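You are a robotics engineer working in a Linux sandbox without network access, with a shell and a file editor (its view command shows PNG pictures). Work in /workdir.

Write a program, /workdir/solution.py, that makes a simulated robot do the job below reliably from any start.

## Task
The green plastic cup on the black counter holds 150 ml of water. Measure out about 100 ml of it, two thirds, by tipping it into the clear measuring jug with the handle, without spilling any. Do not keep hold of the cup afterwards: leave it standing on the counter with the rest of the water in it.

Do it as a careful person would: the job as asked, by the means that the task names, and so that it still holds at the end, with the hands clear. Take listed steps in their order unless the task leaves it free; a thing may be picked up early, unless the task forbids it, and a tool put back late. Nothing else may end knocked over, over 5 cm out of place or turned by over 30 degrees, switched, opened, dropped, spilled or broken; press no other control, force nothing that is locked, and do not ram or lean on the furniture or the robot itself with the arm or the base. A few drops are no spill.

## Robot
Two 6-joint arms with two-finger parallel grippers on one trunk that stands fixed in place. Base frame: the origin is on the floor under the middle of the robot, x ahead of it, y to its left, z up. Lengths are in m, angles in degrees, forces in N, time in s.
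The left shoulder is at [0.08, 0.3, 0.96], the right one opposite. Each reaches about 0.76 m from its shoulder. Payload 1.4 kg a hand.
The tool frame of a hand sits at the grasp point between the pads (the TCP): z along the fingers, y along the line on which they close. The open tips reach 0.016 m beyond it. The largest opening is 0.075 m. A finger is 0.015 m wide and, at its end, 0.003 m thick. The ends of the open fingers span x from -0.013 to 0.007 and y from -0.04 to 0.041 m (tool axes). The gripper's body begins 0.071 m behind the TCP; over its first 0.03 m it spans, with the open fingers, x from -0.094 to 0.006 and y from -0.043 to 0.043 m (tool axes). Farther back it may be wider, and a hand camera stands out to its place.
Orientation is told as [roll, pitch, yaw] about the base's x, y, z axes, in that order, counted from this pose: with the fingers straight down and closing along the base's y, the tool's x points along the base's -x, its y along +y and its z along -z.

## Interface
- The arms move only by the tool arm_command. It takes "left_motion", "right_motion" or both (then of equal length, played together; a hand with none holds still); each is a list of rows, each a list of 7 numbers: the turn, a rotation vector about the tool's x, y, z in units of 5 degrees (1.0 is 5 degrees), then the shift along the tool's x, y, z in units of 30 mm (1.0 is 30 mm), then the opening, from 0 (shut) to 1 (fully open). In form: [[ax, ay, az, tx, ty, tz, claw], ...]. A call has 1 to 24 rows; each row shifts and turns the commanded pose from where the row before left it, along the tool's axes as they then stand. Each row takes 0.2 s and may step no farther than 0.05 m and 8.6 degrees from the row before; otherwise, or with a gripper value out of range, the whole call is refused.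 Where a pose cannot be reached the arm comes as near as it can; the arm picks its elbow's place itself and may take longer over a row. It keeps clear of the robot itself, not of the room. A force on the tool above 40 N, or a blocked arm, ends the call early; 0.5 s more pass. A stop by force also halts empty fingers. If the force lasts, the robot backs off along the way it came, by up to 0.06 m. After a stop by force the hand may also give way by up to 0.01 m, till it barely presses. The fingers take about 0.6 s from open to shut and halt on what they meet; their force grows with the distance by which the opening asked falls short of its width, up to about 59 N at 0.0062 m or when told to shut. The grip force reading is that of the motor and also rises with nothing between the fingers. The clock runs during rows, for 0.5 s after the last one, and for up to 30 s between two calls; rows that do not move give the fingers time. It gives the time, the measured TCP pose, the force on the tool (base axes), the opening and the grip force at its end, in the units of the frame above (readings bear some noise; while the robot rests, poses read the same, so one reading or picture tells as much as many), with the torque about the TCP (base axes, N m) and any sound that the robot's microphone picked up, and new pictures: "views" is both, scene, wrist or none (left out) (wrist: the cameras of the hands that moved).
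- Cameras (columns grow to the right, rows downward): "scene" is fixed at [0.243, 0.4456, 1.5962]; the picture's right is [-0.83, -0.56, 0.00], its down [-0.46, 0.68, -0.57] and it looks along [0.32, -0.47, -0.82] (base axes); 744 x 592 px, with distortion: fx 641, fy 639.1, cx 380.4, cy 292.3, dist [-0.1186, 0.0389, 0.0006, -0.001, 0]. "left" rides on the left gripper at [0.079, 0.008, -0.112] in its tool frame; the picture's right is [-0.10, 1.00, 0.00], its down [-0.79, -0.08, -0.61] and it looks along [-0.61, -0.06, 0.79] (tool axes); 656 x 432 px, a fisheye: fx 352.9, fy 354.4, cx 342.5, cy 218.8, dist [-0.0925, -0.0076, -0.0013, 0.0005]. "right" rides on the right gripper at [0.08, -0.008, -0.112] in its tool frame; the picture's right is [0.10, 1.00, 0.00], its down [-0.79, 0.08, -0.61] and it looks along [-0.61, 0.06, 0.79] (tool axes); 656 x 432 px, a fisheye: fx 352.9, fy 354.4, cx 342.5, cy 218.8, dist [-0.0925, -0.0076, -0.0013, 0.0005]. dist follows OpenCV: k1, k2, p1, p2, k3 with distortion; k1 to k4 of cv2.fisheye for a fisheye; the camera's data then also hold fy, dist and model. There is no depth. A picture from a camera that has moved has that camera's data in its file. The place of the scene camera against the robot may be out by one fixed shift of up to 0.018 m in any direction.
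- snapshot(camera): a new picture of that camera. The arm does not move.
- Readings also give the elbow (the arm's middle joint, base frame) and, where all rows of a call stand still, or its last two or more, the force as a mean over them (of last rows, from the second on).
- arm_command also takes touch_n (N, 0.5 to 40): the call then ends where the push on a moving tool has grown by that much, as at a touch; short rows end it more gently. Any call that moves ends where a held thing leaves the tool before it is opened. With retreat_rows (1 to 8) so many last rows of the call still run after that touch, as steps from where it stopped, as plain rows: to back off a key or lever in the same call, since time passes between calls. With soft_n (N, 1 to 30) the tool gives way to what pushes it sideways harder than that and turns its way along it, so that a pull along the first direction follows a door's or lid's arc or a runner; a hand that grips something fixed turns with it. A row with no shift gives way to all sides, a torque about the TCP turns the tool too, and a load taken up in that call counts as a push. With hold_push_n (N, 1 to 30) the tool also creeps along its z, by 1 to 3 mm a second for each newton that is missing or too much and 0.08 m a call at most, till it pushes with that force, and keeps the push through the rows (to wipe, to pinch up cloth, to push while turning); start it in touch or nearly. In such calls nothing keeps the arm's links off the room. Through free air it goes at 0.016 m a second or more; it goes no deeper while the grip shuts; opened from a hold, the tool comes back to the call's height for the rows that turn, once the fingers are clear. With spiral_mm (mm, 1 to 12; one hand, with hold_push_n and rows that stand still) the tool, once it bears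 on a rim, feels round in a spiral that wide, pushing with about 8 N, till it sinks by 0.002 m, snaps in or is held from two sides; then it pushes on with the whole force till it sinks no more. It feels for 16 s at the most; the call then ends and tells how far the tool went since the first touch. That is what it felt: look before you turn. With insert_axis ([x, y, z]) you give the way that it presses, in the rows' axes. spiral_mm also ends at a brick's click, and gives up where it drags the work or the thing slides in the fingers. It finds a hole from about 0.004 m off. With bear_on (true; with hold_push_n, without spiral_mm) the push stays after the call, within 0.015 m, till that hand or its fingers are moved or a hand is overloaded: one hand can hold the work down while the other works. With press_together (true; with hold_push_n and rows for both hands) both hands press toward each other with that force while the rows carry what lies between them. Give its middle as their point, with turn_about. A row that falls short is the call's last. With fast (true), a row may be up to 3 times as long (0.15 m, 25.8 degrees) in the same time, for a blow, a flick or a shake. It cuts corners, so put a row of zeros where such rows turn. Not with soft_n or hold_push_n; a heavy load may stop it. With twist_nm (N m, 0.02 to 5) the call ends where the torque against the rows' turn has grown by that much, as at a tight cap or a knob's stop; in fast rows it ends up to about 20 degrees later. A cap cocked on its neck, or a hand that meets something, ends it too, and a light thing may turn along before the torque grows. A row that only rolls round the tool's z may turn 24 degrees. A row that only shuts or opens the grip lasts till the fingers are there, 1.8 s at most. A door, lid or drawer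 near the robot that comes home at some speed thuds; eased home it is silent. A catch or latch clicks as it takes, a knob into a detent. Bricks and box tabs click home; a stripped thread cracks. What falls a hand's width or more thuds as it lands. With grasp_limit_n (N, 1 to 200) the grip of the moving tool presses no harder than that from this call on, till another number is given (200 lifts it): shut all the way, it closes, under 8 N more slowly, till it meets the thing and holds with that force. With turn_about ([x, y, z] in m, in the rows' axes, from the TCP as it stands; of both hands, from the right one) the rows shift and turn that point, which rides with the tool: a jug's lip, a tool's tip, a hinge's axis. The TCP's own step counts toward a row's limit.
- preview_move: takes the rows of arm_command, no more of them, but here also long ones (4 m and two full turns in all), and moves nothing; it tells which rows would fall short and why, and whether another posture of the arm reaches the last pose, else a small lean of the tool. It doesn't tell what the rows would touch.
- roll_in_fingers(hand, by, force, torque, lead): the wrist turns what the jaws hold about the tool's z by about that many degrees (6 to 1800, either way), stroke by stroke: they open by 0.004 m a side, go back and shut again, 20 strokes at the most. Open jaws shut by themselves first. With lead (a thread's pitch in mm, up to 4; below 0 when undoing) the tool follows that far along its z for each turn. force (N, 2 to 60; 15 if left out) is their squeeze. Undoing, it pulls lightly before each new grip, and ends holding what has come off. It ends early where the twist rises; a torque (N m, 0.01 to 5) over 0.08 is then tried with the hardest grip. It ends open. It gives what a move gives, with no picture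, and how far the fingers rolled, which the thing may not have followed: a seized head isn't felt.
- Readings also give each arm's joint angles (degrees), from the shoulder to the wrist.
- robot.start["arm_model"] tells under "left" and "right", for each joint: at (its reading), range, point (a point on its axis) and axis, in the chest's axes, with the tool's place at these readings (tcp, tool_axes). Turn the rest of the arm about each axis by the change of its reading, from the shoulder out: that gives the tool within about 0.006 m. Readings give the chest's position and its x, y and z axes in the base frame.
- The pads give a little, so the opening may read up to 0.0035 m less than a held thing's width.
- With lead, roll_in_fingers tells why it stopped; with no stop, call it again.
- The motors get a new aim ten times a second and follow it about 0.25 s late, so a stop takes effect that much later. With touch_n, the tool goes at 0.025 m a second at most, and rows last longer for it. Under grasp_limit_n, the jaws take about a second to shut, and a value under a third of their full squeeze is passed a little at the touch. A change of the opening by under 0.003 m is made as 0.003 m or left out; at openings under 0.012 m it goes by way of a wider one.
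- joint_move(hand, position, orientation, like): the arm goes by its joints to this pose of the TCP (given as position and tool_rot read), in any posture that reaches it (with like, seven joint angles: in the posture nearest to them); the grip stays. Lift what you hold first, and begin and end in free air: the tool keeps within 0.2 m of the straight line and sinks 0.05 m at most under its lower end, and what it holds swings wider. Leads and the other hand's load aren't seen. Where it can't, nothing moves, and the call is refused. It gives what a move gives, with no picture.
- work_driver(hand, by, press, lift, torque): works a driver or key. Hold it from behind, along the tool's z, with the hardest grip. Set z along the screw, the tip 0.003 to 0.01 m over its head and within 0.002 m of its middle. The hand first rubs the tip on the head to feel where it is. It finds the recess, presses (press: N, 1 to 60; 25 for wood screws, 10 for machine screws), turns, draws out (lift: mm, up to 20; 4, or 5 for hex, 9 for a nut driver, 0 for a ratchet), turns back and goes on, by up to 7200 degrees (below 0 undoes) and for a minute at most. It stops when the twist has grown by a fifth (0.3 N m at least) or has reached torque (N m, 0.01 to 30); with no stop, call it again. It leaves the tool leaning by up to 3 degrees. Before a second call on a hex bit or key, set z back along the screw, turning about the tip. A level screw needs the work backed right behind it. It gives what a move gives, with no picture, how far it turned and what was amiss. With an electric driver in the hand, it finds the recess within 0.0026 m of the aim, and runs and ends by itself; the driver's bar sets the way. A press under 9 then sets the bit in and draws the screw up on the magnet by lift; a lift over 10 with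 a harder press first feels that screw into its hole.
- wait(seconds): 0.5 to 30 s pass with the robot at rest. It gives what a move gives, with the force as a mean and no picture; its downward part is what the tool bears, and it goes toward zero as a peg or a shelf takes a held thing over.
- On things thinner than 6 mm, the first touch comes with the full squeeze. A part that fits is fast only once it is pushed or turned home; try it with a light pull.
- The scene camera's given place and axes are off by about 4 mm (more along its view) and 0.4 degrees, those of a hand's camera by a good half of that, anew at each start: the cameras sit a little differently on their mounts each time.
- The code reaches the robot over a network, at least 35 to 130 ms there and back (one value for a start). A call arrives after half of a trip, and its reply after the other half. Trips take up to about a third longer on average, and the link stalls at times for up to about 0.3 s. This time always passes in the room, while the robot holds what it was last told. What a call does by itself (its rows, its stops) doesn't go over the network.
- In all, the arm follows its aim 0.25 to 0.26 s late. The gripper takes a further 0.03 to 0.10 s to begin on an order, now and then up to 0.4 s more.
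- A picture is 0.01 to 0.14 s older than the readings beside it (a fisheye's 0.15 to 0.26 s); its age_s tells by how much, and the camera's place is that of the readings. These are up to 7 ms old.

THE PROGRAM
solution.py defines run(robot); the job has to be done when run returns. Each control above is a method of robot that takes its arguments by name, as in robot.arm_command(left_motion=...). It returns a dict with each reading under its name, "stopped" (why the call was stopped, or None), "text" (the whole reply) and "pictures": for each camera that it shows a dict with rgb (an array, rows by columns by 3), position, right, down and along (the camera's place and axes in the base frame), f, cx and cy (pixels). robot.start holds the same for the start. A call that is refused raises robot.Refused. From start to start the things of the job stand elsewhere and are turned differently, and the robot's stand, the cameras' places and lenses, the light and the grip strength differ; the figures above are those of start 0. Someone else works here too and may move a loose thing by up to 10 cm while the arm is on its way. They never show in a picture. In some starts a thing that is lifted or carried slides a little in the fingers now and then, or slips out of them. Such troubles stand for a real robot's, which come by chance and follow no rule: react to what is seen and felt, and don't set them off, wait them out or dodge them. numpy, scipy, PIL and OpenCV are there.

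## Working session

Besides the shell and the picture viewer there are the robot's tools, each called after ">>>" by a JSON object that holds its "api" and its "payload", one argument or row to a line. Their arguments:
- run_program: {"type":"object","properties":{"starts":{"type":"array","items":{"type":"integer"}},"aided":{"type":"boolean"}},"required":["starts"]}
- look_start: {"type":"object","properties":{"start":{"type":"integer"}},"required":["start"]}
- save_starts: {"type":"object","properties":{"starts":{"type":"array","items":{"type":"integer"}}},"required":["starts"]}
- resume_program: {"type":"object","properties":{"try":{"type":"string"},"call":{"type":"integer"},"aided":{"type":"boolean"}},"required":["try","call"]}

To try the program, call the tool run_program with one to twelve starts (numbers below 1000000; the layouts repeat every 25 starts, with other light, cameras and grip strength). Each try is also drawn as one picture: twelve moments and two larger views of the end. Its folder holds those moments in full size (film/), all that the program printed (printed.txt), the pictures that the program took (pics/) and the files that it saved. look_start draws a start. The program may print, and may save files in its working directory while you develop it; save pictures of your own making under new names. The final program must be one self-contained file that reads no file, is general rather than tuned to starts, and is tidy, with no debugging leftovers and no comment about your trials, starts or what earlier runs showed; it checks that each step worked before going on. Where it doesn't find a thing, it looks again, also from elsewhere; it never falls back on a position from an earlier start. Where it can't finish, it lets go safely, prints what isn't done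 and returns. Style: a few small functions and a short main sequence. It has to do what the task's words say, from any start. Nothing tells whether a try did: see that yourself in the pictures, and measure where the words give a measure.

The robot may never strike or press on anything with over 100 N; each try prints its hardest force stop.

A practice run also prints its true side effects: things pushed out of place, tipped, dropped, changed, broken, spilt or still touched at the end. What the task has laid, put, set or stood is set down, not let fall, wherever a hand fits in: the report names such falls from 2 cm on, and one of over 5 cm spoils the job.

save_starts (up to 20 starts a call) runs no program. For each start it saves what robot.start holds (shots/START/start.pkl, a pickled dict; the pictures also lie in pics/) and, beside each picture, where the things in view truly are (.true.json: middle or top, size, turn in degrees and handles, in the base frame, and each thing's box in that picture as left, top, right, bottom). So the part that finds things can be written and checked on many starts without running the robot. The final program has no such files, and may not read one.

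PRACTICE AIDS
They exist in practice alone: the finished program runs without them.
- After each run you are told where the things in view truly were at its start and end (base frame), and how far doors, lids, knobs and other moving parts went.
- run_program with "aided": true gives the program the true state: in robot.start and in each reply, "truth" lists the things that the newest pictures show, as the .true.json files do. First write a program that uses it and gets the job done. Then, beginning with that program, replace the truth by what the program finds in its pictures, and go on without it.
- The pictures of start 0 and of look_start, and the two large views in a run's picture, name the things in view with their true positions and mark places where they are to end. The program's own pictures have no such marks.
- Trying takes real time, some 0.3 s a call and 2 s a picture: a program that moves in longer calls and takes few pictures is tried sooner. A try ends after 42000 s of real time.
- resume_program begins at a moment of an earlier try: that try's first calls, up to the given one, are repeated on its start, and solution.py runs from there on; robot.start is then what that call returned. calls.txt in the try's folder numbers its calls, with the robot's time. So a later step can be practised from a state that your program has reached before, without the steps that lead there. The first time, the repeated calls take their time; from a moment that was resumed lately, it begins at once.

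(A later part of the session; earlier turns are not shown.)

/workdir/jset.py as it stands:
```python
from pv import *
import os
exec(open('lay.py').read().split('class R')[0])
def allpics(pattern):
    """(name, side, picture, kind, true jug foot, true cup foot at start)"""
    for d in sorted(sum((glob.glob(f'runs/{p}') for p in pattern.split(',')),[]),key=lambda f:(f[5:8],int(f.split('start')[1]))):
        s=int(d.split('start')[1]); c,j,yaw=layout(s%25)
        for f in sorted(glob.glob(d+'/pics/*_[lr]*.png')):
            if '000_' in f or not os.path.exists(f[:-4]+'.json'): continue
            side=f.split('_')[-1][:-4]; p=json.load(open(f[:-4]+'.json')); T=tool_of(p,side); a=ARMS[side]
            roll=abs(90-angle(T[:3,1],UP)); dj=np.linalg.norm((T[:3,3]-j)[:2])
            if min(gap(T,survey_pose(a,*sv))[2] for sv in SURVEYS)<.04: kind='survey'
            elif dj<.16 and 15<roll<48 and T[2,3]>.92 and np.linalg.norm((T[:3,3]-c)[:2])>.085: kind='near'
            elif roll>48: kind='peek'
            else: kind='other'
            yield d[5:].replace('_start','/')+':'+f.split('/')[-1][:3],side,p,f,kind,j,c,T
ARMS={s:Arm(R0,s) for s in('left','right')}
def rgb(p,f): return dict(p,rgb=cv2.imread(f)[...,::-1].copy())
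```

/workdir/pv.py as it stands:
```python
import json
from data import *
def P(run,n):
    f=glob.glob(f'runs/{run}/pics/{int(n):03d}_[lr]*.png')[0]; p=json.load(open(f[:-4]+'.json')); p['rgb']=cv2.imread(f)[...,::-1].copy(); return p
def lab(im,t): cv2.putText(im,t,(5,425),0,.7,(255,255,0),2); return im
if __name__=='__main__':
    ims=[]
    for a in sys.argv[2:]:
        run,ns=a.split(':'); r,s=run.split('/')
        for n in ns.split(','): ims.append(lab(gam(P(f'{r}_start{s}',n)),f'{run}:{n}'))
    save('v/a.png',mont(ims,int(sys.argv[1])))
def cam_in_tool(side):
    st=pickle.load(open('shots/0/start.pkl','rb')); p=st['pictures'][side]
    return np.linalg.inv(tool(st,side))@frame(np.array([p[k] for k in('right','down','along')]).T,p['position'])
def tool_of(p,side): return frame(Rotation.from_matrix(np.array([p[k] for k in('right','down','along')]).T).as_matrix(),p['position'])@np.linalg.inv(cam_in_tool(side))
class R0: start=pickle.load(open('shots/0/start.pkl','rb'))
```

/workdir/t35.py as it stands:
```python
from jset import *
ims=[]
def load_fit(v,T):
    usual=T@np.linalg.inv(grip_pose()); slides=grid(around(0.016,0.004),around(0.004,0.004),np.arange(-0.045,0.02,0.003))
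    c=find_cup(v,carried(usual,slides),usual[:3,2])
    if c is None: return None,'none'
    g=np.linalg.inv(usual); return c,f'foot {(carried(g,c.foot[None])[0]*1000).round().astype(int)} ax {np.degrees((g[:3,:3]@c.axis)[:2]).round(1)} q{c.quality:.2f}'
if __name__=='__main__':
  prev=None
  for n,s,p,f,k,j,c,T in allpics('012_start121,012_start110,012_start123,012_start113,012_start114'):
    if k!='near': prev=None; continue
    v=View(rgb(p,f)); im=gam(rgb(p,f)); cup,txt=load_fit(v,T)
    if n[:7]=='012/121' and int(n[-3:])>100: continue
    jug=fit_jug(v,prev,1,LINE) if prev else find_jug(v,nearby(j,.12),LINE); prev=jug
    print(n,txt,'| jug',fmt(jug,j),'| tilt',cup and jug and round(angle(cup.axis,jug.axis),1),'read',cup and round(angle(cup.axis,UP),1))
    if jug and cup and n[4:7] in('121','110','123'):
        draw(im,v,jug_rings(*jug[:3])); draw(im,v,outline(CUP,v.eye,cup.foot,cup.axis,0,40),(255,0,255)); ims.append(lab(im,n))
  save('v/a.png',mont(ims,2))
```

>>> {"api": "run_program", "payload": {
  "starts": [212,213,214,215,216,217,218,219,220,221,222,223]
}}

```text
start 212: the program ran to its end; ended at 141 s after 81 calls; force stops 0; side effects: none; picture: runs/020_start212/film.png
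truly, at the start (base frame, m): plastic cup middle [0.557, -0.145, 0.794], turned 50.0 degrees; measuring jug middle [0.671, 0.27, 0.816], turned 130.0 degrees; spare pump head middle [0.822, 0.349, 0.895], slid to -0.0 (shut 0.0, open 0.011); spare pump middle [0.83, 0.35, 0.813], turned -82.0 degrees
truly, at the end (base frame, m): plastic cup middle [0.565, -0.149, 0.794], turned 61.0 degrees; measuring jug middle [0.671, 0.27, 0.816], turned 130.0 degrees
truly, parts that move: spare pump head slides from 0 (shut) to 11 (open) mm: -0 at the start, -0 to -0 on the way, -0 at the end; top vanity unit drawer slides from 0 (shut) to 415 (open) mm: 0 at the start, 0 to 0 on the way, 0 at the end; left cleaning cupboard door turns from 0 (shut) to 108 (open) degrees: 0 at the start, 0 to 0 on the way, 0 at the end
Setback: the cup has slid in the fingers.
Done: the cup held 151 ml and was last seen standing with 49 ml.

start 213: the program ran to its end; ended at 83 s after 45 calls; force stops 0; side effects: none; picture: runs/020_start213/film.png
truly, at the start (base frame, m): plastic cup middle [0.582, -0.137, 0.794], turned -65.0 degrees; measuring jug middle [0.573, 0.177, 0.816], turned 152.0 degrees; spare pump head middle [0.772, 0.399, 0.895], slid to -0.0 (shut 0.0, open 0.011); spare pump middle [0.78, 0.4, 0.813], turned -82.0 degrees; clear spare bottle middle [0.78, 0.4, 0.805], turned -82.0 degrees; top vanity unit drawer middle [0.708, 0.215, 0.632], slid to 0.0 (shut 0.0, open 0.415); sponge middle [0.78, -0.19, 0.76]; scrubbing brush middle [0.827, -0.3, 0.786], turned 5.0 degrees; funnel middle [0.8, 0.17, 0.783], turned 70.0 degrees
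truly, at the end (base frame, m): plastic cup middle [0.584, -0.14, 0.794], turned -65.0 degrees; measuring jug middle [0.573, 0.177, 0.816], turned 152.0 degrees; spare pump head middle [0.772, 0.399, 0.895], slid to -0.0 (shut 0.0, open 0.011)
truly, parts that move: spare pump head slides from 0 (shut) to 11 (open) mm: -0 at the start, -0 to -0 on the way, -0 at the end; top vanity unit drawer slides from 0 (shut) to 415 (open) mm: 0 at the start, 0 to 0 on the way, 0 at the end; left cleaning cupboard door turns from 0 (shut) to 108 (open) degrees: 0 at the start, 0 to 0 on the way, 0 at the end
Done: the cup held 151 ml and was last seen standing with 52 ml.

start 214: the program ran to its end; ended at 84 s after 45 calls; force stops 0; side effects: none; picture: runs/020_start214/film.png
truly, at the start (base frame, m): plastic cup middle [0.505, -0.175, 0.794], turned -163.0 degrees; measuring jug middle [0.613, 0.175, 0.816], turned 80.0 degrees; spare pump head middle [0.772, 0.299, 0.895], slid to -0.0 (shut 0.0, open 0.011); spare pump middle [0.78, 0.3, 0.813], turned -82.0 degrees; clear spare bottle middle [0.78, 0.3, 0.805], turned -82.0 degrees; sponge middle [0.78, -0.29, 0.76]; top vanity unit drawer middle [0.708, 0.115, 0.632], slid to 0.0 (shut 0.0, open 0.415); toothbrush middle [0.82, -0.19, 0.752], turned -10.0 degrees; scrubbing brush middle [0.827, -0.4, 0.786], turned 5.0 degrees
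truly, at the end (base frame, m): plastic cup middle [0.51, -0.18, 0.794], turned -162.0 degrees; measuring jug middle [0.613, 0.175, 0.816], turned 80.0 degrees
truly, parts that move: spare pump head slides from 0 (shut) to 11 (open) mm: -0 at the start, -0 to -0 on the way, -0 at the end; top vanity unit drawer slides from 0 (shut) to 415 (open) mm: 0 at the start, 0 to 0 on the way, 0 at the end; left cleaning cupboard door turns from 0 (shut) to 108 (open) degrees: 0 at the start, 0 to 0 on the way, 0 at the end
Done: the cup held 151 ml and was last seen standing with 47 ml.

start 215: the program ran to its end; ended at 81 s after 46 calls; force stops 0; side effects: none; picture: runs/020_start215/film.png
truly, at the start (base frame, m): plastic cup middle [0.585, -0.167, 0.794], turned 32.0 degrees; measuring jug middle [0.612, 0.043, 0.816], turned 108.0 degrees; spare pump head middle [0.772, 0.349, 0.895], slid to -0.0 (shut 0.0, open 0.011); spare pump middle [0.78, 0.35, 0.813], turned -82.0 degrees; clear spare bottle middle [0.78, 0.35, 0.805], turned -82.0 degrees; sponge middle [0.78, -0.24, 0.76]; top vanity unit drawer middle [0.708, 0.165, 0.632], slid to 0.0 (shut 0.0, open 0.415); scrubbing brush middle [0.827, -0.35, 0.786], turned 5.0 degrees
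truly, at the end (base frame, m): plastic cup middle [0.59, -0.165, 0.794], turned 36.0 degrees; measuring jug middle [0.612, 0.043, 0.816], turned 108.0 degrees; spare pump head middle [0.772, 0.349, 0.895], slid to -0.0 (shut 0.0, open 0.011)
truly, parts that move: spare pump head slides from 0 (shut) to 11 (open) mm: -0 at the start, -0 to -0 on the way, -0 at the end; top vanity unit drawer slides from 0 (shut) to 415 (open) mm: 0 at the start, 0 to 0 on the way, 0 at the end; left cleaning cupboard door turns from 0 (shut) to 108 (open) degrees: 0 at the start, 0 to 0 on the way, 0 at the end
Done: the cup held 150 ml and was last seen standing with 59 ml.

start 216: the program ran to its end; ended at 80 s after 43 calls; force stops 0; side effects: none; picture: runs/020_start216/film.png
truly, at the start (base frame, m): plastic cup middle [0.548, -0.197, 0.794], turned -77.0 degrees; measuring jug middle [0.488, 0.148, 0.816], turned 3.0 degrees; spare pump head middle [0.722, 0.399, 0.895], slid to -0.0 (shut 0.0, open 0.011); spare pump middle [0.73, 0.4, 0.813], turned -82.0 degrees; clear spare bottle middle [0.73, 0.4, 0.805], turned -82.0 degrees; sponge middle [0.73, -0.19, 0.76]; scrubbing brush middle [0.777, -0.3, 0.786], turned 5.0 degrees; funnel middle [0.75, 0.17, 0.783], turned 70.0 degrees; toothbrush middle [0.77, -0.09, 0.752], turned -10.0 degrees; blue refill cap middle [0.84, 0.3, 0.91], turned -98.0 degrees; soap refill bottle middle [0.84, 0.3, 0.83], turned -98.0 degrees
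truly, at the end (base frame, m): plastic cup middle [0.548, -0.195, 0.794], turned -76.0 degrees; measuring jug middle [0.488, 0.148, 0.816], turned 3.0 degrees; spare pump head middle [0.722, 0.399, 0.895], slid to -0.0 (shut 0.0, open 0.011); spare pump middle [0.73, 0.4, 0.813], turned -82.0 degrees
truly, parts that move: spare pump head slides from 0 (shut) to 11 (open) mm: -0 at the start, -0 to -0 on the way, -0 at the end; left cleaning cupboard door turns from 0 (shut) to 108 (open) degrees: 0 at the start, 0 to 0 on the way, 0 at the end
Done: the cup held 151 ml and was last seen standing with 51 ml.

start 217: the program ran to its end; ended at 84 s after 45 calls; force stops 0; side effects: none; picture: runs/020_start217/film.png
truly, at the start (base frame, m): plastic cup middle [0.509, -0.094, 0.794], turned -174.0 degrees; measuring jug middle [0.634, 0.146, 0.816], turned 99.0 degrees; spare pump head middle [0.772, 0.399, 0.895], slid to -0.0 (shut 0.0, open 0.011); spare pump middle [0.78, 0.4, 0.813], turned -82.0 degrees; clear spare bottle middle [0.78, 0.4, 0.805], turned -82.0 degrees; top vanity unit drawer middle [0.708, 0.215, 0.632], slid to 0.0 (shut 0.0, open 0.415); sponge middle [0.78, -0.19, 0.76]; scrubbing brush middle [0.827, -0.3, 0.786], turned 5.0 degrees; funnel middle [0.8, 0.17, 0.783], turned 70.0 degrees
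truly, at the end (base frame, m): plastic cup middle [0.517, -0.1, 0.794], turned -168.0 degrees; measuring jug middle [0.634, 0.146, 0.816], turned 99.0 degrees; spare pump head middle [0.772, 0.399, 0.895], slid to -0.0 (shut 0.0, open 0.011)
truly, parts that move: spare pump head slides from 0 (shut) to 11 (open) mm: -0 at the start, -0 to -0 on the way, -0 at the end; top vanity unit drawer slides from 0 (shut) to 415 (open) mm: 0 at the start, 0 to 0 on the way, 0 at the end; left cleaning cupboard door turns from 0 (shut) to 108 (open) degrees: 0 at the start, 0 to 0 on the way, 0 at the end
Done: the cup held 151 ml and was last seen standing with 49 ml.

start 218: the program ran to its end; ended at 79 s after 44 calls; force stops 0; side effects: none; picture: runs/020_start218/film.png
truly, at the start (base frame, m): plastic cup middle [0.645, -0.171, 0.794], turned -105.0 degrees; measuring jug middle [0.623, -0.007, 0.816], turned 74.0 degrees; spare pump head middle [0.772, 0.299, 0.895], slid to -0.0 (shut 0.0, open 0.011); spare pump middle [0.78, 0.3, 0.813], turned -82.0 degrees; clear spare bottle middle [0.78, 0.3, 0.805], turned -82.0 degrees; sponge middle [0.78, -0.29, 0.76]; top vanity unit drawer middle [0.708, 0.115, 0.632], slid to 0.0 (shut 0.0, open 0.415); toothbrush middle [0.82, -0.19, 0.752], turned -10.0 degrees; scrubbing brush middle [0.827, -0.4, 0.786], turned 5.0 degrees
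truly, at the end (base frame, m): plastic cup middle [0.647, -0.173, 0.794], turned -110.0 degrees; measuring jug middle [0.623, -0.007, 0.816], turned 74.0 degrees
truly, parts that move: spare pump head slides from 0 (shut) to 11 (open) mm: -0 at the start, -0 to -0 on the way, -0 at the end; top vanity unit drawer slides from 0 (shut) to 415 (open) mm: 0 at the start, 0 to 0 on the way, 0 at the end; left cleaning cupboard door turns from 0 (shut) to 108 (open) degrees: 0 at the start, 0 to 0 on the way, 0 at the end; second vanity unit drawer slides from 0 (shut) to 415 (open) mm: 0 at the start, 0 to 0 on the way, 0 at the end
Done: the cup held 152 ml and was last seen standing with 49 ml.

start 219: the program ran to its end; ended at 85 s after 46 calls; force stops 0; side effects: none; picture: runs/020_start219/film.png
truly, at the start (base frame, m): plastic cup middle [0.559, -0.142, 0.794], turned 137.0 degrees; measuring jug middle [0.521, 0.204, 0.816], turned -30.0 degrees; spare pump head middle [0.722, 0.399, 0.895], slid to -0.0 (shut 0.0, open 0.011); spare pump middle [0.73, 0.4, 0.813], turned -82.0 degrees; clear spare bottle middle [0.73, 0.4, 0.805], turned -82.0 degrees; sponge middle [0.73, -0.19, 0.76]; scrubbing brush middle [0.777, -0.3, 0.786], turned 5.0 degrees; funnel middle [0.75, 0.17, 0.783], turned 70.0 degrees; toothbrush middle [0.77, -0.09, 0.752], turned -10.0 degrees; blue refill cap middle [0.84, 0.3, 0.91], turned -98.0 degrees; soap refill bottle middle [0.84, 0.3, 0.83], turned -98.0 degrees
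truly, at the end (base frame, m): plastic cup middle [0.565, -0.146, 0.794], turned 140.0 degrees; measuring jug middle [0.521, 0.204, 0.816], turned -30.0 degrees; spare pump head middle [0.722, 0.399, 0.895], slid to -0.0 (shut 0.0, open 0.011); spare pump middle [0.73, 0.4, 0.813], turned -82.0 degrees
truly, parts that move: spare pump head slides from 0 (shut) to 11 (open) mm: -0 at the start, -0 to -0 on the way, -0 at the end; left cleaning cupboard door turns from 0 (shut) to 108 (open) degrees: 0 at the start, 0 to 0 on the way, 0 at the end
Done: the cup held 151 ml and was last seen standing with 49 ml.

start 220: the program ran to its end; ended at 83 s after 45 calls; force stops 0; side effects: none; picture: runs/020_start220/film.png
truly, at the start (base frame, m): plastic cup middle [0.615, -0.064, 0.794], turned -138.0 degrees; measuring jug middle [0.574, 0.171, 0.816], turned 71.0 degrees; spare pump head middle [0.772, 0.349, 0.895], slid to -0.0 (shut 0.0, open 0.011); spare pump middle [0.78, 0.35, 0.813], turned -82.0 degrees; clear spare bottle middle [0.78, 0.35, 0.805], turned -82.0 degrees; sponge middle [0.78, -0.24, 0.76]; top vanity unit drawer middle [0.708, 0.165, 0.632], slid to 0.0 (shut 0.0, open 0.415); scrubbing brush middle [0.827, -0.35, 0.786], turned 5.0 degrees
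truly, at the end (base frame, m): plastic cup middle [0.613, -0.063, 0.794], turned -128.0 degrees; measuring jug middle [0.574, 0.171, 0.816], turned 71.0 degrees; spare pump head middle [0.772, 0.349, 0.895], slid to -0.0 (shut 0.0, open 0.011)
truly, parts that move: spare pump head slides from 0 (shut) to 11 (open) mm: -0 at the start, -0 to -0 on the way, -0 at the end; top vanity unit drawer slides from 0 (shut) to 415 (open) mm: 0 at the start, 0 to 0 on the way, 0 at the end; second vanity unit drawer slides from 0 (shut) to 415 (open) mm: 0 at the start, 0 to 0 on the way, 0 at the end; left cleaning cupboard door turns from 0 (shut) to 108 (open) degrees: 0 at the start, 0 to 0 on the way, 0 at the end
Done: the cup held 152 ml and was last seen standing with 49 ml.

start 221: the program ran to its end; ended at 81 s after 42 calls; force stops 0; side effects: none; picture: runs/020_start221/film.png
truly, at the start (base frame, m): plastic cup middle [0.58, -0.117, 0.794], turned 150.0 degrees; measuring jug middle [0.649, 0.091, 0.816], turned -147.0 degrees; spare pump head middle [0.822, 0.299, 0.895], slid to -0.0 (shut 0.0, open 0.011); spare pump middle [0.83, 0.3, 0.813], turned -82.0 degrees; clear spare bottle middle [0.83, 0.3, 0.805], turned -82.0 degrees
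truly, at the end (base frame, m): plastic cup middle [0.581, -0.116, 0.794], turned 147.0 degrees; measuring jug middle [0.649, 0.091, 0.816], turned -147.0 degrees
truly, parts that move: spare pump head slides from 0 (shut) to 11 (open) mm: -0 at the start, -0 to -0 on the way, -0 at the end; top vanity unit drawer slides from 0 (shut) to 415 (open) mm: 0 at the start, 0 to 0 on the way, 0 at the end; second vanity unit drawer slides from 0 (shut) to 415 (open) mm: 0 at the start, 0 to 0 on the way, 0 at the end; left cleaning cupboard door turns from 0 (shut) to 108 (open) degrees: 0 at the start, 0 to 0 on the way, 0 at the end
Done: the cup held 152 ml and was last seen standing with 51 ml.

start 222: the program ran to its end; ended at 155 s after 86 calls; force stops 0; side effects: none; picture: runs/020_start222/film.png
truly, at the start (base frame, m): plastic cup middle [0.66, -0.071, 0.794], turned 40.0 degrees; measuring jug middle [0.544, 0.225, 0.816], turned -133.0 degrees; spare pump head middle [0.772, 0.349, 0.895], slid to -0.0 (shut 0.0, open 0.011); spare pump middle [0.78, 0.35, 0.813], turned -82.0 degrees; clear spare bottle middle [0.78, 0.35, 0.805], turned -82.0 degrees; sponge middle [0.78, -0.24, 0.76]; top vanity unit drawer middle [0.708, 0.165, 0.632], slid to 0.0 (shut 0.0, open 0.415); scrubbing brush middle [0.827, -0.35, 0.786], turned 5.0 degrees
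truly, at the end (base frame, m): plastic cup middle [0.656, -0.07, 0.794], turned 49.0 degrees; measuring jug middle [0.544, 0.225, 0.816], turned -133.0 degrees; spare pump head middle [0.772, 0.349, 0.895], slid to -0.0 (shut 0.0, open 0.011)
truly, parts that move: spare pump head slides from 0 (shut) to 11 (open) mm: -0 at the start, -0 to -0 on the way, -0 at the end; top vanity unit drawer slides from 0 (shut) to 415 (open) mm: 0 at the start, 0 to 0 on the way, 0 at the end; second vanity unit drawer slides from 0 (shut) to 415 (open) mm: 0 at the start, 0 to 0 on the way, 0 at the end
Setback: the cup has slid in the fingers.
Done: the cup held 152 ml and was last seen standing with 55 ml.

start 223: the program ran to its end; ended at 81 s after 44 calls; force stops 0; side effects: none; picture: runs/020_start223/film.png
truly, at the start (base frame, m): plastic cup middle [0.573, -0.014, 0.794], turned -51.0 degrees; measuring jug middle [0.646, 0.282, 0.816], turned 72.0 degrees; spare pump head middle [0.772, 0.399, 0.895], slid to -0.0 (shut 0.0, open 0.011); spare pump middle [0.78, 0.4, 0.813], turned -82.0 degrees; clear spare bottle middle [0.78, 0.4, 0.805], turned -82.0 degrees; top vanity unit drawer middle [0.708, 0.215, 0.632], slid to 0.0 (shut 0.0, open 0.415); sponge middle [0.78, -0.19, 0.76]; scrubbing brush middle [0.827, -0.3, 0.786], turned 5.0 degrees; funnel middle [0.8, 0.17, 0.783], turned 70.0 degrees
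truly, at the end (base frame, m): plastic cup middle [0.576, -0.015, 0.794], turned -62.0 degrees; measuring jug middle [0.646, 0.282, 0.816], turned 72.0 degrees; spare pump head middle [0.772, 0.399, 0.895], slid to -0.0 (shut 0.0, open 0.011)
truly, parts that move: spare pump head slides from 0 (shut) to 11 (open) mm: -0 at the start, -0 to -0 on the way, -0 at the end; top vanity unit drawer slides from 0 (shut) to 415 (open) mm: 0 at the start, 0 to 0 on the way, 0 at the end; second vanity unit drawer slides from 0 (shut) to 415 (open) mm: 0 at the start, 0 to 0 on the way, 0 at the end; left cleaning cupboard door turns from 0 (shut) to 108 (open) degrees: 0 at the start, 0 to 0 on the way, 0 at the end
Done: the cup held 151 ml and was last seen standing with 49 ml.
```

View /workdir/runs/020_start215/film.png

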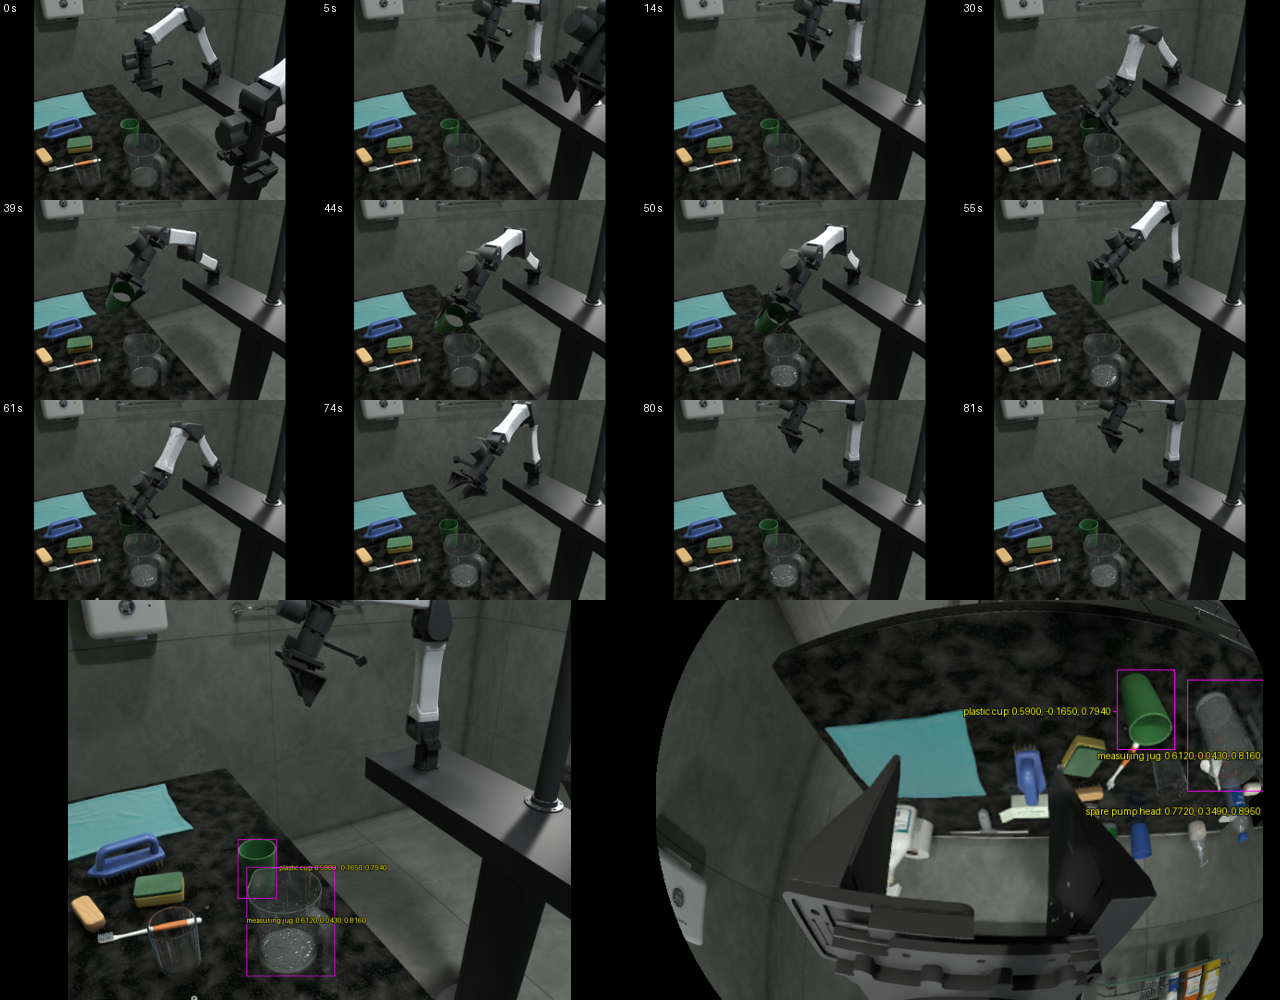

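>>> {"api": "run_program", "payload": {
  "starts": [224,225,226,227,228,229,230,231,232,233,234,235]
}}

```text
start 224: the program ran to its end; ended at 77 s after 44 calls; force stops 0; side effects: none; picture: runs/021_start224/film.png
truly, at the start (base frame, m): plastic cup middle [0.563, -0.189, 0.794], turned -52.0 degrees; measuring jug middle [0.485, 0.001, 0.816], turned -49.0 degrees; spare pump head middle [0.722, 0.349, 0.895], slid to -0.0 (shut 0.0, open 0.011); spare pump middle [0.73, 0.35, 0.813], turned -82.0 degrees; clear spare bottle middle [0.73, 0.35, 0.805], turned -82.0 degrees; sponge middle [0.73, -0.24, 0.76]; scrubbing brush middle [0.777, -0.35, 0.786], turned 5.0 degrees; funnel middle [0.75, 0.12, 0.783], turned 70.0 degrees; toothbrush middle [0.77, -0.14, 0.752], turned -10.0 degrees; tumbler middle [0.74, -0.04, 0.79], turned -90.0 degrees; blue refill cap middle [0.84, 0.25, 0.91], turned -98.0 degrees
truly, at the end (base frame, m): plastic cup middle [0.568, -0.191, 0.794], turned -72.0 degrees; measuring jug middle [0.485, 0.001, 0.816], turned -49.0 degrees; spare pump head middle [0.722, 0.349, 0.895], slid to -0.0 (shut 0.0, open 0.011); spare pump middle [0.73, 0.35, 0.813], turned -82.0 degrees
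truly, parts that move: spare pump head slides from 0 (shut) to 11 (open) mm: -0 at the start, -0 to -0 on the way, -0 at the end; left cleaning cupboard door turns from 0 (shut) to 108 (open) degrees: 0 at the start, 0 to 0 on the way, 0 at the end
Done: the cup held 151 ml and was last seen standing with 44 ml.

start 225: the program ran to its end; ended at 82 s after 44 calls; force stops 0; side effects: none; picture: runs/021_start225/film.png
truly, at the start (base frame, m): plastic cup middle [0.558, -0.107, 0.794], turned 71.0 degrees; measuring jug middle [0.666, 0.145, 0.816], turned -122.0 degrees; spare pump head middle [0.822, 0.299, 0.895], slid to -0.0 (shut 0.0, open 0.011); spare pump middle [0.83, 0.3, 0.813], turned -82.0 degrees; clear spare bottle middle [0.83, 0.3, 0.805], turned -82.0 degrees
truly, at the end (base frame, m): plastic cup middle [0.562, -0.11, 0.794], turned 70.0 degrees; measuring jug middle [0.666, 0.145, 0.816], turned -122.0 degrees
truly, parts that move: spare pump head slides from 0 (shut) to 11 (open) mm: -0 at the start, -0 to -0 on the way, -0 at the end; top vanity unit drawer slides from 0 (shut) to 415 (open) mm: 0 at the start, 0 to 0 on the way, 0 at the end; second vanity unit drawer slides from 0 (shut) to 415 (open) mm: 0 at the start, 0 to 0 on the way, 0 at the end; left cleaning cupboard door turns from 0 (shut) to 108 (open) degrees: 0 at the start, 0 to 0 on the way, 0 at the end
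Done: the cup held 151 ml and was last seen standing with 51 ml.

start 226: the program ran to its end; ended at 295 s after 171 calls; force stops 0; side effects: none; picture: runs/021_start226/film.png
truly, at the start (base frame, m): plastic cup middle [0.683, -0.119, 0.794], turned -67.0 degrees; measuring jug middle [0.57, 0.197, 0.816], turned 95.0 degrees; spare pump head middle [0.822, 0.349, 0.895], slid to -0.0 (shut 0.0, open 0.011); spare pump middle [0.83, 0.35, 0.813], turned -82.0 degrees; clear spare bottle middle [0.83, 0.35, 0.805], turned -82.0 degrees
truly, at the end (base frame, m): plastic cup middle [0.656, -0.021, 0.794], turned -58.0 degrees; measuring jug middle [0.57, 0.197, 0.816], turned 96.0 degrees
truly, parts that move: spare pump head slides from 0 (shut) to 11 (open) mm: -0 at the start, -0 to -0 on the way, -0 at the end; top vanity unit drawer slides from 0 (shut) to 415 (open) mm: 0 at the start, 0 to 0 on the way, 0 at the end; left cleaning cupboard door turns from 0 (shut) to 108 (open) degrees: 0 at the start, 0 to 0 on the way, 0 at the end; second vanity unit drawer slides from 0 (shut) to 415 (open) mm: 0 at the start, 0 to 0 on the way, 0 at the end
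Setback: the right arm does not reach well over the jug.
Setback: the jug is no longer under the cup.
Done: the cup held 150 ml and was last seen standing with 60 ml.

start 227: the program ran to its end; ended at 78 s after 44 calls; force stops 0; side effects: none; picture: runs/021_start227/film.png
truly, at the start (base frame, m): plastic cup middle [0.61, -0.227, 0.794], turned -16.0 degrees; measuring jug middle [0.599, -0.01, 0.816], turned 71.0 degrees; spare pump head middle [0.772, 0.299, 0.895], slid to -0.0 (shut 0.0, open 0.011); spare pump middle [0.78, 0.3, 0.813], turned -82.0 degrees; clear spare bottle middle [0.78, 0.3, 0.805], turned -82.0 degrees; sponge middle [0.78, -0.29, 0.76]; top vanity unit drawer middle [0.708, 0.115, 0.632], slid to 0.0 (shut 0.0, open 0.415); toothbrush middle [0.82, -0.19, 0.752], turned -10.0 degrees; scrubbing brush middle [0.827, -0.4, 0.786], turned 5.0 degrees
truly, at the end (base frame, m): plastic cup middle [0.613, -0.227, 0.794], turned -15.0 degrees; measuring jug middle [0.599, -0.01, 0.816], turned 71.0 degrees; spare pump head middle [0.772, 0.299, 0.895], slid to -0.0 (shut 0.0, open 0.011)
truly, parts that move: spare pump head slides from 0 (shut) to 11 (open) mm: -0 at the start, -0 to -0 on the way, -0 at the end; top vanity unit drawer slides from 0 (shut) to 415 (open) mm: 0 at the start, 0 to 0 on the way, 0 at the end; left cleaning cupboard door turns from 0 (shut) to 108 (open) degrees: 0 at the start, 0 to 0 on the way, 0 at the end
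Done: the cup held 150 ml and was last seen standing with 52 ml.

start 228: the program ran to its end; ended at 83 s after 45 calls; force stops 0; side effects: none; picture: runs/021_start228/film.png
truly, at the start (base frame, m): plastic cup middle [0.516, -0.165, 0.794], turned -87.0 degrees; measuring jug middle [0.629, 0.211, 0.816], turned -16.0 degrees; spare pump head middle [0.772, 0.349, 0.895], slid to -0.0 (shut 0.0, open 0.011); spare pump middle [0.78, 0.35, 0.813], turned -82.0 degrees; clear spare bottle middle [0.78, 0.35, 0.805], turned -82.0 degrees; sponge middle [0.78, -0.24, 0.76]; top vanity unit drawer middle [0.708, 0.165, 0.632], slid to 0.0 (shut 0.0, open 0.415); scrubbing brush middle [0.827, -0.35, 0.786], turned 5.0 degrees
truly, at the end (base frame, m): plastic cup middle [0.522, -0.169, 0.794], turned -87.0 degrees; measuring jug middle [0.629, 0.211, 0.816], turned -16.0 degrees; spare pump head middle [0.772, 0.349, 0.895], slid to -0.0 (shut 0.0, open 0.011)
truly, parts that move: spare pump head slides from 0 (shut) to 11 (open) mm: -0 at the start, -0 to -0 on the way, -0 at the end; top vanity unit drawer slides from 0 (shut) to 415 (open) mm: 0 at the start, 0 to 0 on the way, 0 at the end; left cleaning cupboard door turns from 0 (shut) to 108 (open) degrees: 0 at the start, 0 to 0 on the way, 0 at the end
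Done: the cup held 151 ml and was last seen standing with 54 ml.

start 229: the program ran to its end; ended at 83 s after 44 calls; force stops 0; side effects: none; picture: runs/021_start229/film.png
truly, at the start (base frame, m): plastic cup middle [0.625, -0.272, 0.794], turned 173.0 degrees; measuring jug middle [0.577, 0.116, 0.816], turned 173.0 degrees; spare pump head middle [0.772, 0.349, 0.895], slid to -0.0 (shut 0.0, open 0.011); spare pump middle [0.78, 0.35, 0.813], turned -82.0 degrees; clear spare bottle middle [0.78, 0.35, 0.805], turned -82.0 degrees; sponge middle [0.78, -0.24, 0.76]; top vanity unit drawer middle [0.708, 0.165, 0.632], slid to 0.0 (shut 0.0, open 0.415); scrubbing brush middle [0.827, -0.35, 0.786], turned 5.0 degrees
truly, at the end (base frame, m): plastic cup middle [0.623, -0.273, 0.794], turned 180.0 degrees; measuring jug middle [0.577, 0.116, 0.816], turned 173.0 degrees; spare pump head middle [0.772, 0.349, 0.895], slid to -0.0 (shut 0.0, open 0.011)
truly, parts that move: spare pump head slides from 0 (shut) to 11 (open) mm: -0 at the start, -0 to -0 on the way, -0 at the end; top vanity unit drawer slides from 0 (shut) to 415 (open) mm: 0 at the start, 0 to 0 on the way, 0 at the end; left cleaning cupboard door turns from 0 (shut) to 108 (open) degrees: 0 at the start, 0 to 0 on the way, 0 at the end
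Done: the cup held 151 ml and was last seen standing with 52 ml.

start 230: the program ran to its end; ended at 79 s after 45 calls; force stops 0; side effects: none; picture: runs/021_start230/film.png
truly, at the start (base frame, m): plastic cup middle [0.624, -0.249, 0.794], turned -108.0 degrees; measuring jug middle [0.541, 0.07, 0.816], turned 77.0 degrees; spare pump head middle [0.772, 0.349, 0.895], slid to -0.0 (shut 0.0, open 0.011); spare pump middle [0.78, 0.35, 0.813], turned -82.0 degrees; clear spare bottle middle [0.78, 0.35, 0.805], turned -82.0 degrees; sponge middle [0.78, -0.24, 0.76]; top vanity unit drawer middle [0.708, 0.165, 0.632], slid to 0.0 (shut 0.0, open 0.415); scrubbing brush middle [0.827, -0.35, 0.786], turned 5.0 degrees
truly, at the end (base frame, m): plastic cup middle [0.63, -0.252, 0.794], turned -118.0 degrees; measuring jug middle [0.541, 0.07, 0.816], turned 77.0 degrees; spare pump head middle [0.772, 0.349, 0.895], slid to -0.0 (shut 0.0, open 0.011)
truly, parts that move: spare pump head slides from 0 (shut) to 11 (open) mm: -0 at the start, -0 to -0 on the way, -0 at the end; top vanity unit drawer slides from 0 (shut) to 415 (open) mm: 0 at the start, 0 to 0 on the way, 0 at the end; left cleaning cupboard door turns from 0 (shut) to 108 (open) degrees: 0 at the start, 0 to 0 on the way, 0 at the end
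Done: the cup held 151 ml and was last seen standing with 46 ml.

start 231: the program ran to its end; ended at 129 s after 81 calls; force stops 0; side effects: none; picture: runs/021_start231/film.png
truly, at the start (base frame, m): plastic cup middle [0.639, -0.203, 0.794], turned 22.0 degrees; measuring jug middle [0.633, 0.015, 0.816], turned 74.0 degrees; spare pump head middle [0.772, 0.349, 0.895], slid to -0.0 (shut 0.0, open 0.011); spare pump middle [0.78, 0.35, 0.813], turned -82.0 degrees; clear spare bottle middle [0.78, 0.35, 0.805], turned -82.0 degrees; sponge middle [0.78, -0.24, 0.76]; top vanity unit drawer middle [0.708, 0.165, 0.632], slid to 0.0 (shut 0.0, open 0.415); scrubbing brush middle [0.827, -0.35, 0.786], turned 5.0 degrees
truly, at the end (base frame, m): plastic cup middle [0.648, -0.196, 0.794], turned 46.0 degrees; measuring jug middle [0.633, 0.015, 0.816], turned 74.0 degrees; spare pump head middle [0.772, 0.349, 0.895], slid to -0.0 (shut 0.0, open 0.011)
truly, parts that move: spare pump head slides from 0 (shut) to 11 (open) mm: -0 at the start, -0 to -0 on the way, -0 at the end; top vanity unit drawer slides from 0 (shut) to 415 (open) mm: 0 at the start, 0 to 0 on the way, 0 at the end; left cleaning cupboard door turns from 0 (shut) to 108 (open) degrees: 0 at the start, 0 to 0 on the way, 0 at the end
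Setback: the cup has slid in the fingers.
Done: the cup held 151 ml and was last seen standing with 50 ml.

start 232: the program ran to its end; ended at 180 s after 118 calls; force stops 0; side effects: none; picture: runs/021_start232/film.png
truly, at the start (base frame, m): plastic cup middle [0.602, -0.214, 0.794], turned 162.0 degrees; measuring jug middle [0.616, 0.066, 0.816], turned 84.0 degrees; spare pump head middle [0.722, 0.349, 0.895], slid to -0.0 (shut 0.0, open 0.011); spare pump middle [0.73, 0.35, 0.813], turned -82.0 degrees; clear spare bottle middle [0.73, 0.35, 0.805], turned -82.0 degrees; sponge middle [0.73, -0.24, 0.76]; scrubbing brush middle [0.777, -0.35, 0.786], turned 5.0 degrees; funnel middle [0.75, 0.12, 0.783], turned 70.0 degrees; toothbrush middle [0.77, -0.14, 0.752], turned -10.0 degrees; tumbler middle [0.74, -0.04, 0.79], turned -90.0 degrees; blue refill cap middle [0.84, 0.25, 0.91], turned -98.0 degrees
truly, at the end (base frame, m): plastic cup middle [0.617, -0.216, 0.794], turned 164.0 degrees; measuring jug middle [0.616, 0.066, 0.816], turned 84.0 degrees; spare pump head middle [0.722, 0.349, 0.895], slid to -0.0 (shut 0.0, open 0.011); spare pump middle [0.73, 0.35, 0.813], turned -82.0 degrees
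truly, parts that move: spare pump head slides from 0 (shut) to 11 (open) mm: -0 at the start, -0 to -0 on the way, -0 at the end; left cleaning cupboard door turns from 0 (shut) to 108 (open) degrees: 0 at the start, 0 to 0 on the way, 0 at the end; top vanity unit drawer slides from 0 (shut) to 415 (open) mm: 0 at the start, 0 to 0 on the way, 0 at the end
Setback: the cup has slid in the fingers.
Setback: the cup has slid in the fingers.
Done: the cup held 151 ml and was last seen standing with 51 ml.

start 233: the program ran to its end; ended at 84 s after 46 calls; force stops 0; side effects: none; picture: runs/021_start233/film.png
truly, at the start (base frame, m): plastic cup middle [0.577, -0.142, 0.794], turned 97.0 degrees; measuring jug middle [0.559, 0.146, 0.816], turned -150.0 degrees; spare pump head middle [0.772, 0.399, 0.895], slid to -0.0 (shut 0.0, open 0.011); spare pump middle [0.78, 0.4, 0.813], turned -82.0 degrees; clear spare bottle middle [0.78, 0.4, 0.805], turned -82.0 degrees; top vanity unit drawer middle [0.708, 0.215, 0.632], slid to 0.0 (shut 0.0, open 0.415); sponge middle [0.78, -0.19, 0.76]; scrubbing brush middle [0.827, -0.3, 0.786], turned 5.0 degrees; funnel middle [0.8, 0.17, 0.783], turned 70.0 degrees
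truly, at the end (base frame, m): plastic cup middle [0.579, -0.143, 0.794], turned 88.0 degrees; measuring jug middle [0.559, 0.146, 0.816], turned -150.0 degrees; spare pump head middle [0.772, 0.399, 0.895], slid to -0.0 (shut 0.0, open 0.011)
truly, parts that move: spare pump head slides from 0 (shut) to 11 (open) mm: -0 at the start, -0 to -0 on the way, -0 at the end; top vanity unit drawer slides from 0 (shut) to 415 (open) mm: 0 at the start, 0 to 0 on the way, 0 at the end; left cleaning cupboard door turns from 0 (shut) to 108 (open) degrees: 0 at the start, 0 to 0 on the way, 0 at the end
Done: the cup held 152 ml and was last seen standing with 53 ml.

start 234: the program ran to its end; ended at 86 s after 44 calls; force stops 0; side effects: none; picture: runs/021_start234/film.png
truly, at the start (base frame, m): plastic cup middle [0.573, -0.135, 0.794], turned -87.0 degrees; measuring jug middle [0.523, 0.175, 0.816], turned 96.0 degrees; spare pump head middle [0.722, 0.349, 0.895], slid to -0.0 (shut 0.0, open 0.011); spare pump middle [0.73, 0.35, 0.813], turned -82.0 degrees; clear spare bottle middle [0.73, 0.35, 0.805], turned -82.0 degrees; sponge middle [0.73, -0.24, 0.76]; scrubbing brush middle [0.777, -0.35, 0.786], turned 5.0 degrees; funnel middle [0.75, 0.12, 0.783], turned 70.0 degrees; toothbrush middle [0.77, -0.14, 0.752], turned -10.0 degrees; tumbler middle [0.74, -0.04, 0.79], turned -90.0 degrees; blue refill cap middle [0.84, 0.25, 0.91], turned -98.0 degrees
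truly, at the end (base frame, m): plastic cup middle [0.578, -0.135, 0.794], turned -91.0 degrees; measuring jug middle [0.523, 0.175, 0.816], turned 96.0 degrees; spare pump head middle [0.722, 0.349, 0.895], slid to -0.0 (shut 0.0, open 0.011); spare pump middle [0.73, 0.35, 0.813], turned -82.0 degrees
truly, parts that move: spare pump head slides from 0 (shut) to 11 (open) mm: -0 at the start, -0 to -0 on the way, -0 at the end; second vanity unit drawer slides from 0 (shut) to 415 (open) mm: 0 at the start, 0 to 0 on the way, 0 at the end; left cleaning cupboard door turns from 0 (shut) to 108 (open) degrees: 0 at the start, 0 to 0 on the way, 0 at the end
Done: the cup held 151 ml and was last seen standing with 58 ml.

start 235: the program ran to its end; ended at 83 s after 46 calls; force stops 0; side effects: none; picture: runs/021_start235/film.png
truly, at the start (base frame, m): plastic cup middle [0.513, -0.142, 0.794], turned 174.0 degrees; measuring jug middle [0.539, 0.16, 0.816], turned 8.0 degrees; spare pump head middle [0.772, 0.299, 0.895], slid to -0.0 (shut 0.0, open 0.011); spare pump middle [0.78, 0.3, 0.813], turned -82.0 degrees; clear spare bottle middle [0.78, 0.3, 0.805], turned -82.0 degrees; sponge middle [0.78, -0.29, 0.76]; top vanity unit drawer middle [0.708, 0.115, 0.632], slid to 0.0 (shut 0.0, open 0.415); toothbrush middle [0.82, -0.19, 0.752], turned -10.0 degrees; scrubbing brush middle [0.827, -0.4, 0.786], turned 5.0 degrees
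truly, at the end (base frame, m): plastic cup middle [0.52, -0.149, 0.794], turned 174.0 degrees; measuring jug middle [0.539, 0.16, 0.816], turned 8.0 degrees; spare pump head middle [0.772, 0.299, 0.895], slid to -0.0 (shut 0.0, open 0.011)
truly, parts that move: spare pump head slides from 0 (shut) to 11 (open) mm: -0 at the start, -0 to -0 on the way, -0 at the end; top vanity unit drawer slides from 0 (shut) to 415 (open) mm: 0 at the start, 0 to 0 on the way, 0 at the end; second vanity unit drawer slides from 0 (shut) to 415 (open) mm: 0 at the start, 0 to 0 on the way, 0 at the end; left cleaning cupboard door turns from 0 (shut) to 108 (open) degrees: 0 at the start, 0 to 0 on the way, 0 at the end
Done: the cup held 150 ml and was last seen standing with 48 ml.
```

```bash
cd /workdir && cmp solution.py sol_020.py && cat t50.py && python t50.py 021_start226 2>&1 | tail -30; ls runs/021_start226/pics | grep png | tr '\n' ' '
```

```text
from jset import *
exec(open('src/d_main.py').read())
from t35 import load_fit
ims=[]; prev=None
for n,s,p,f,k,j,c,T in allpics(sys.argv[1]):
    if k in('survey','peek'): prev=None; continue
    if T[2,3]<.87: continue
    v=View(rgb(p,f)); cup,txt=load_fit(v,T); im=gam(rgb(p,f)); jug=None; out=''
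    if abs(90-angle(T[:3,1],UP))>15:
        jug=refit_jug(v,prev) if prev and T[2,3]<1.003 else find_jug_below(v,j); prev=jug
        if jug and cup:
            tw=bearing(align(jug.axis,UP)@cup.axis); F=np.linalg.inv(standing(jug,tw)); ft=carried(F,cup.foot[None])[0]; th=np.radians(angle(cup.axis,jug.axis))
            out=f'tilt {np.degrees(th):.1f} toward {tw:.0f} lip x{1000*(ft[0]+.1*np.sin(th)+.037*np.cos(th)):.0f} y{1000*ft[1]:.0f} heel {1000*(ft[2]-.029*np.sin(th)-.145):.0f} spout {(jug.spin-tw)%360:.0f}'
    print(n,s,k,'z%.3f'%T[2,3],'slack %.0f'%ARMS[s].slack(T[None])[0],txt,'|',fmt(jug,j),out,flush=True)
    if jug: draw(im,v,jug_rings(*jug[:3]))
    if cup: draw(im,v,outline(CUP,v.eye,cup.foot,cup.axis,0,40),(255,0,255))
    ims.append(lab(im,n))
save('v/a.png',mont(ims,2))
021/226:025 right other z0.936 slack 74 foot [9 0 0] ax [ 4.5 -0.5] q0.49 | none 
021/226:030 right other z0.876 slack 53 foot [9 0 0] ax [ 4.2 -0.6] q0.59 | none 
021/226:067 left other z0.955 slack 46 foot [ 4 -1 -1] ax [-3.3  0.7] q0.44 | none 
021/226:071 left near z1.005 slack 52 foot [12 -2 -1] ax [-4.6  0.4] q0.38 | [ 14 -11   5] [-1.6  1.3] q0.78 tilt 36.4 toward -90 lip x-35 y7 heel 53 spout 9
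021/226:075 left near z0.972 slack 63 foot [13 -1  0] ax [-5.5  0.5] q0.44 | [ 11 -12   3] [-1.6  1.8] q0.62 tilt 44.4 toward -95 lip x5 y-5 heel 23 spout 12
021/226:082 left other z0.894 slack 5 foot [24 -3  4] ax [-12.5   0.9] q0.49 | none 
021/226:099 left other z0.957 slack 14 none | none 
021/226:130 left other z0.962 slack 47 foot [ 7 -1  3] ax [-1.9  0.5] q0.40 | none 
021/226:133 left near z1.013 slack 54 foot [ 5 -1  3] ax [0.4 0.3] q0.42 | [ 16 -14   4] [-1.7  1.9] q0.61 tilt 39.2 toward -87 lip x-39 y8 heel 69 spout 5
021/226:136 left near z0.968 slack 65 foot [5 0 3] ax [ 1.  -0.3] q0.35 | none 
021/226:139 left other z0.888 slack 26 foot [ 7 -1  3] ax [-2.2  0.4] q0.49 | none 
021/226:178 left other z0.962 slack 48 foot [ 0  1 -2] ax [ 2.  -1.2] q0.41 | none 
021/226:181 left near z1.011 slack 58 foot [ 1 -1 -2] ax [1.3 0.1] q0.40 | [ 12 -14   4] [-1.2  1.9] q0.63 tilt 36.3 toward -90 lip x-40 y1 heel 62 spout 8
021/226:183 left near z0.978 slack 65 foot [ 2  0 -3] ax [ 1.1 -0.1] q0.43 | [ 13 -18   3] [-2.2  2.9] q0.55 tilt 44.8 toward -95 lip x5 y-4 heel 32 spout 13
021/226:189 left other z0.893 slack 18 foot [11 -1  3] ax [-6.8  0.5] q0.54 | none 
000_left.png 000_right.png 000_scene.png 002_right.png 005_left.png 007_right.png 009_left.png 013_right.png 016_right.png 018_right.png 020_right.png 025_right.png 030_right.png 043_right.png 045_left.png 047_right.png 050_left.png 054_left.png 058_left.png 060_left.png 062_left.png 067_left.png 071_left.png 075_left.png 082_left.png 097_left.png 099_left.png 102_left.png 107_right.png 109_left.png 111_right.png 113_left.png 117_left.png 121_left.png 123_left.png 125_left.png 130_left.png 133_left.png 136_left.png 139_left.png 155_right.png 157_left.png 159_right.png 162_left.png 165_left.png 169_left.png 171_left.png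 173_left.png 178_left.png 181_left.png 183_left.png 189_left.png 201_left.png 
```

```bash
cd /workdir && python pv.py 3 021/226:71,75,82,133,136,183
```

```text
(no output)
```

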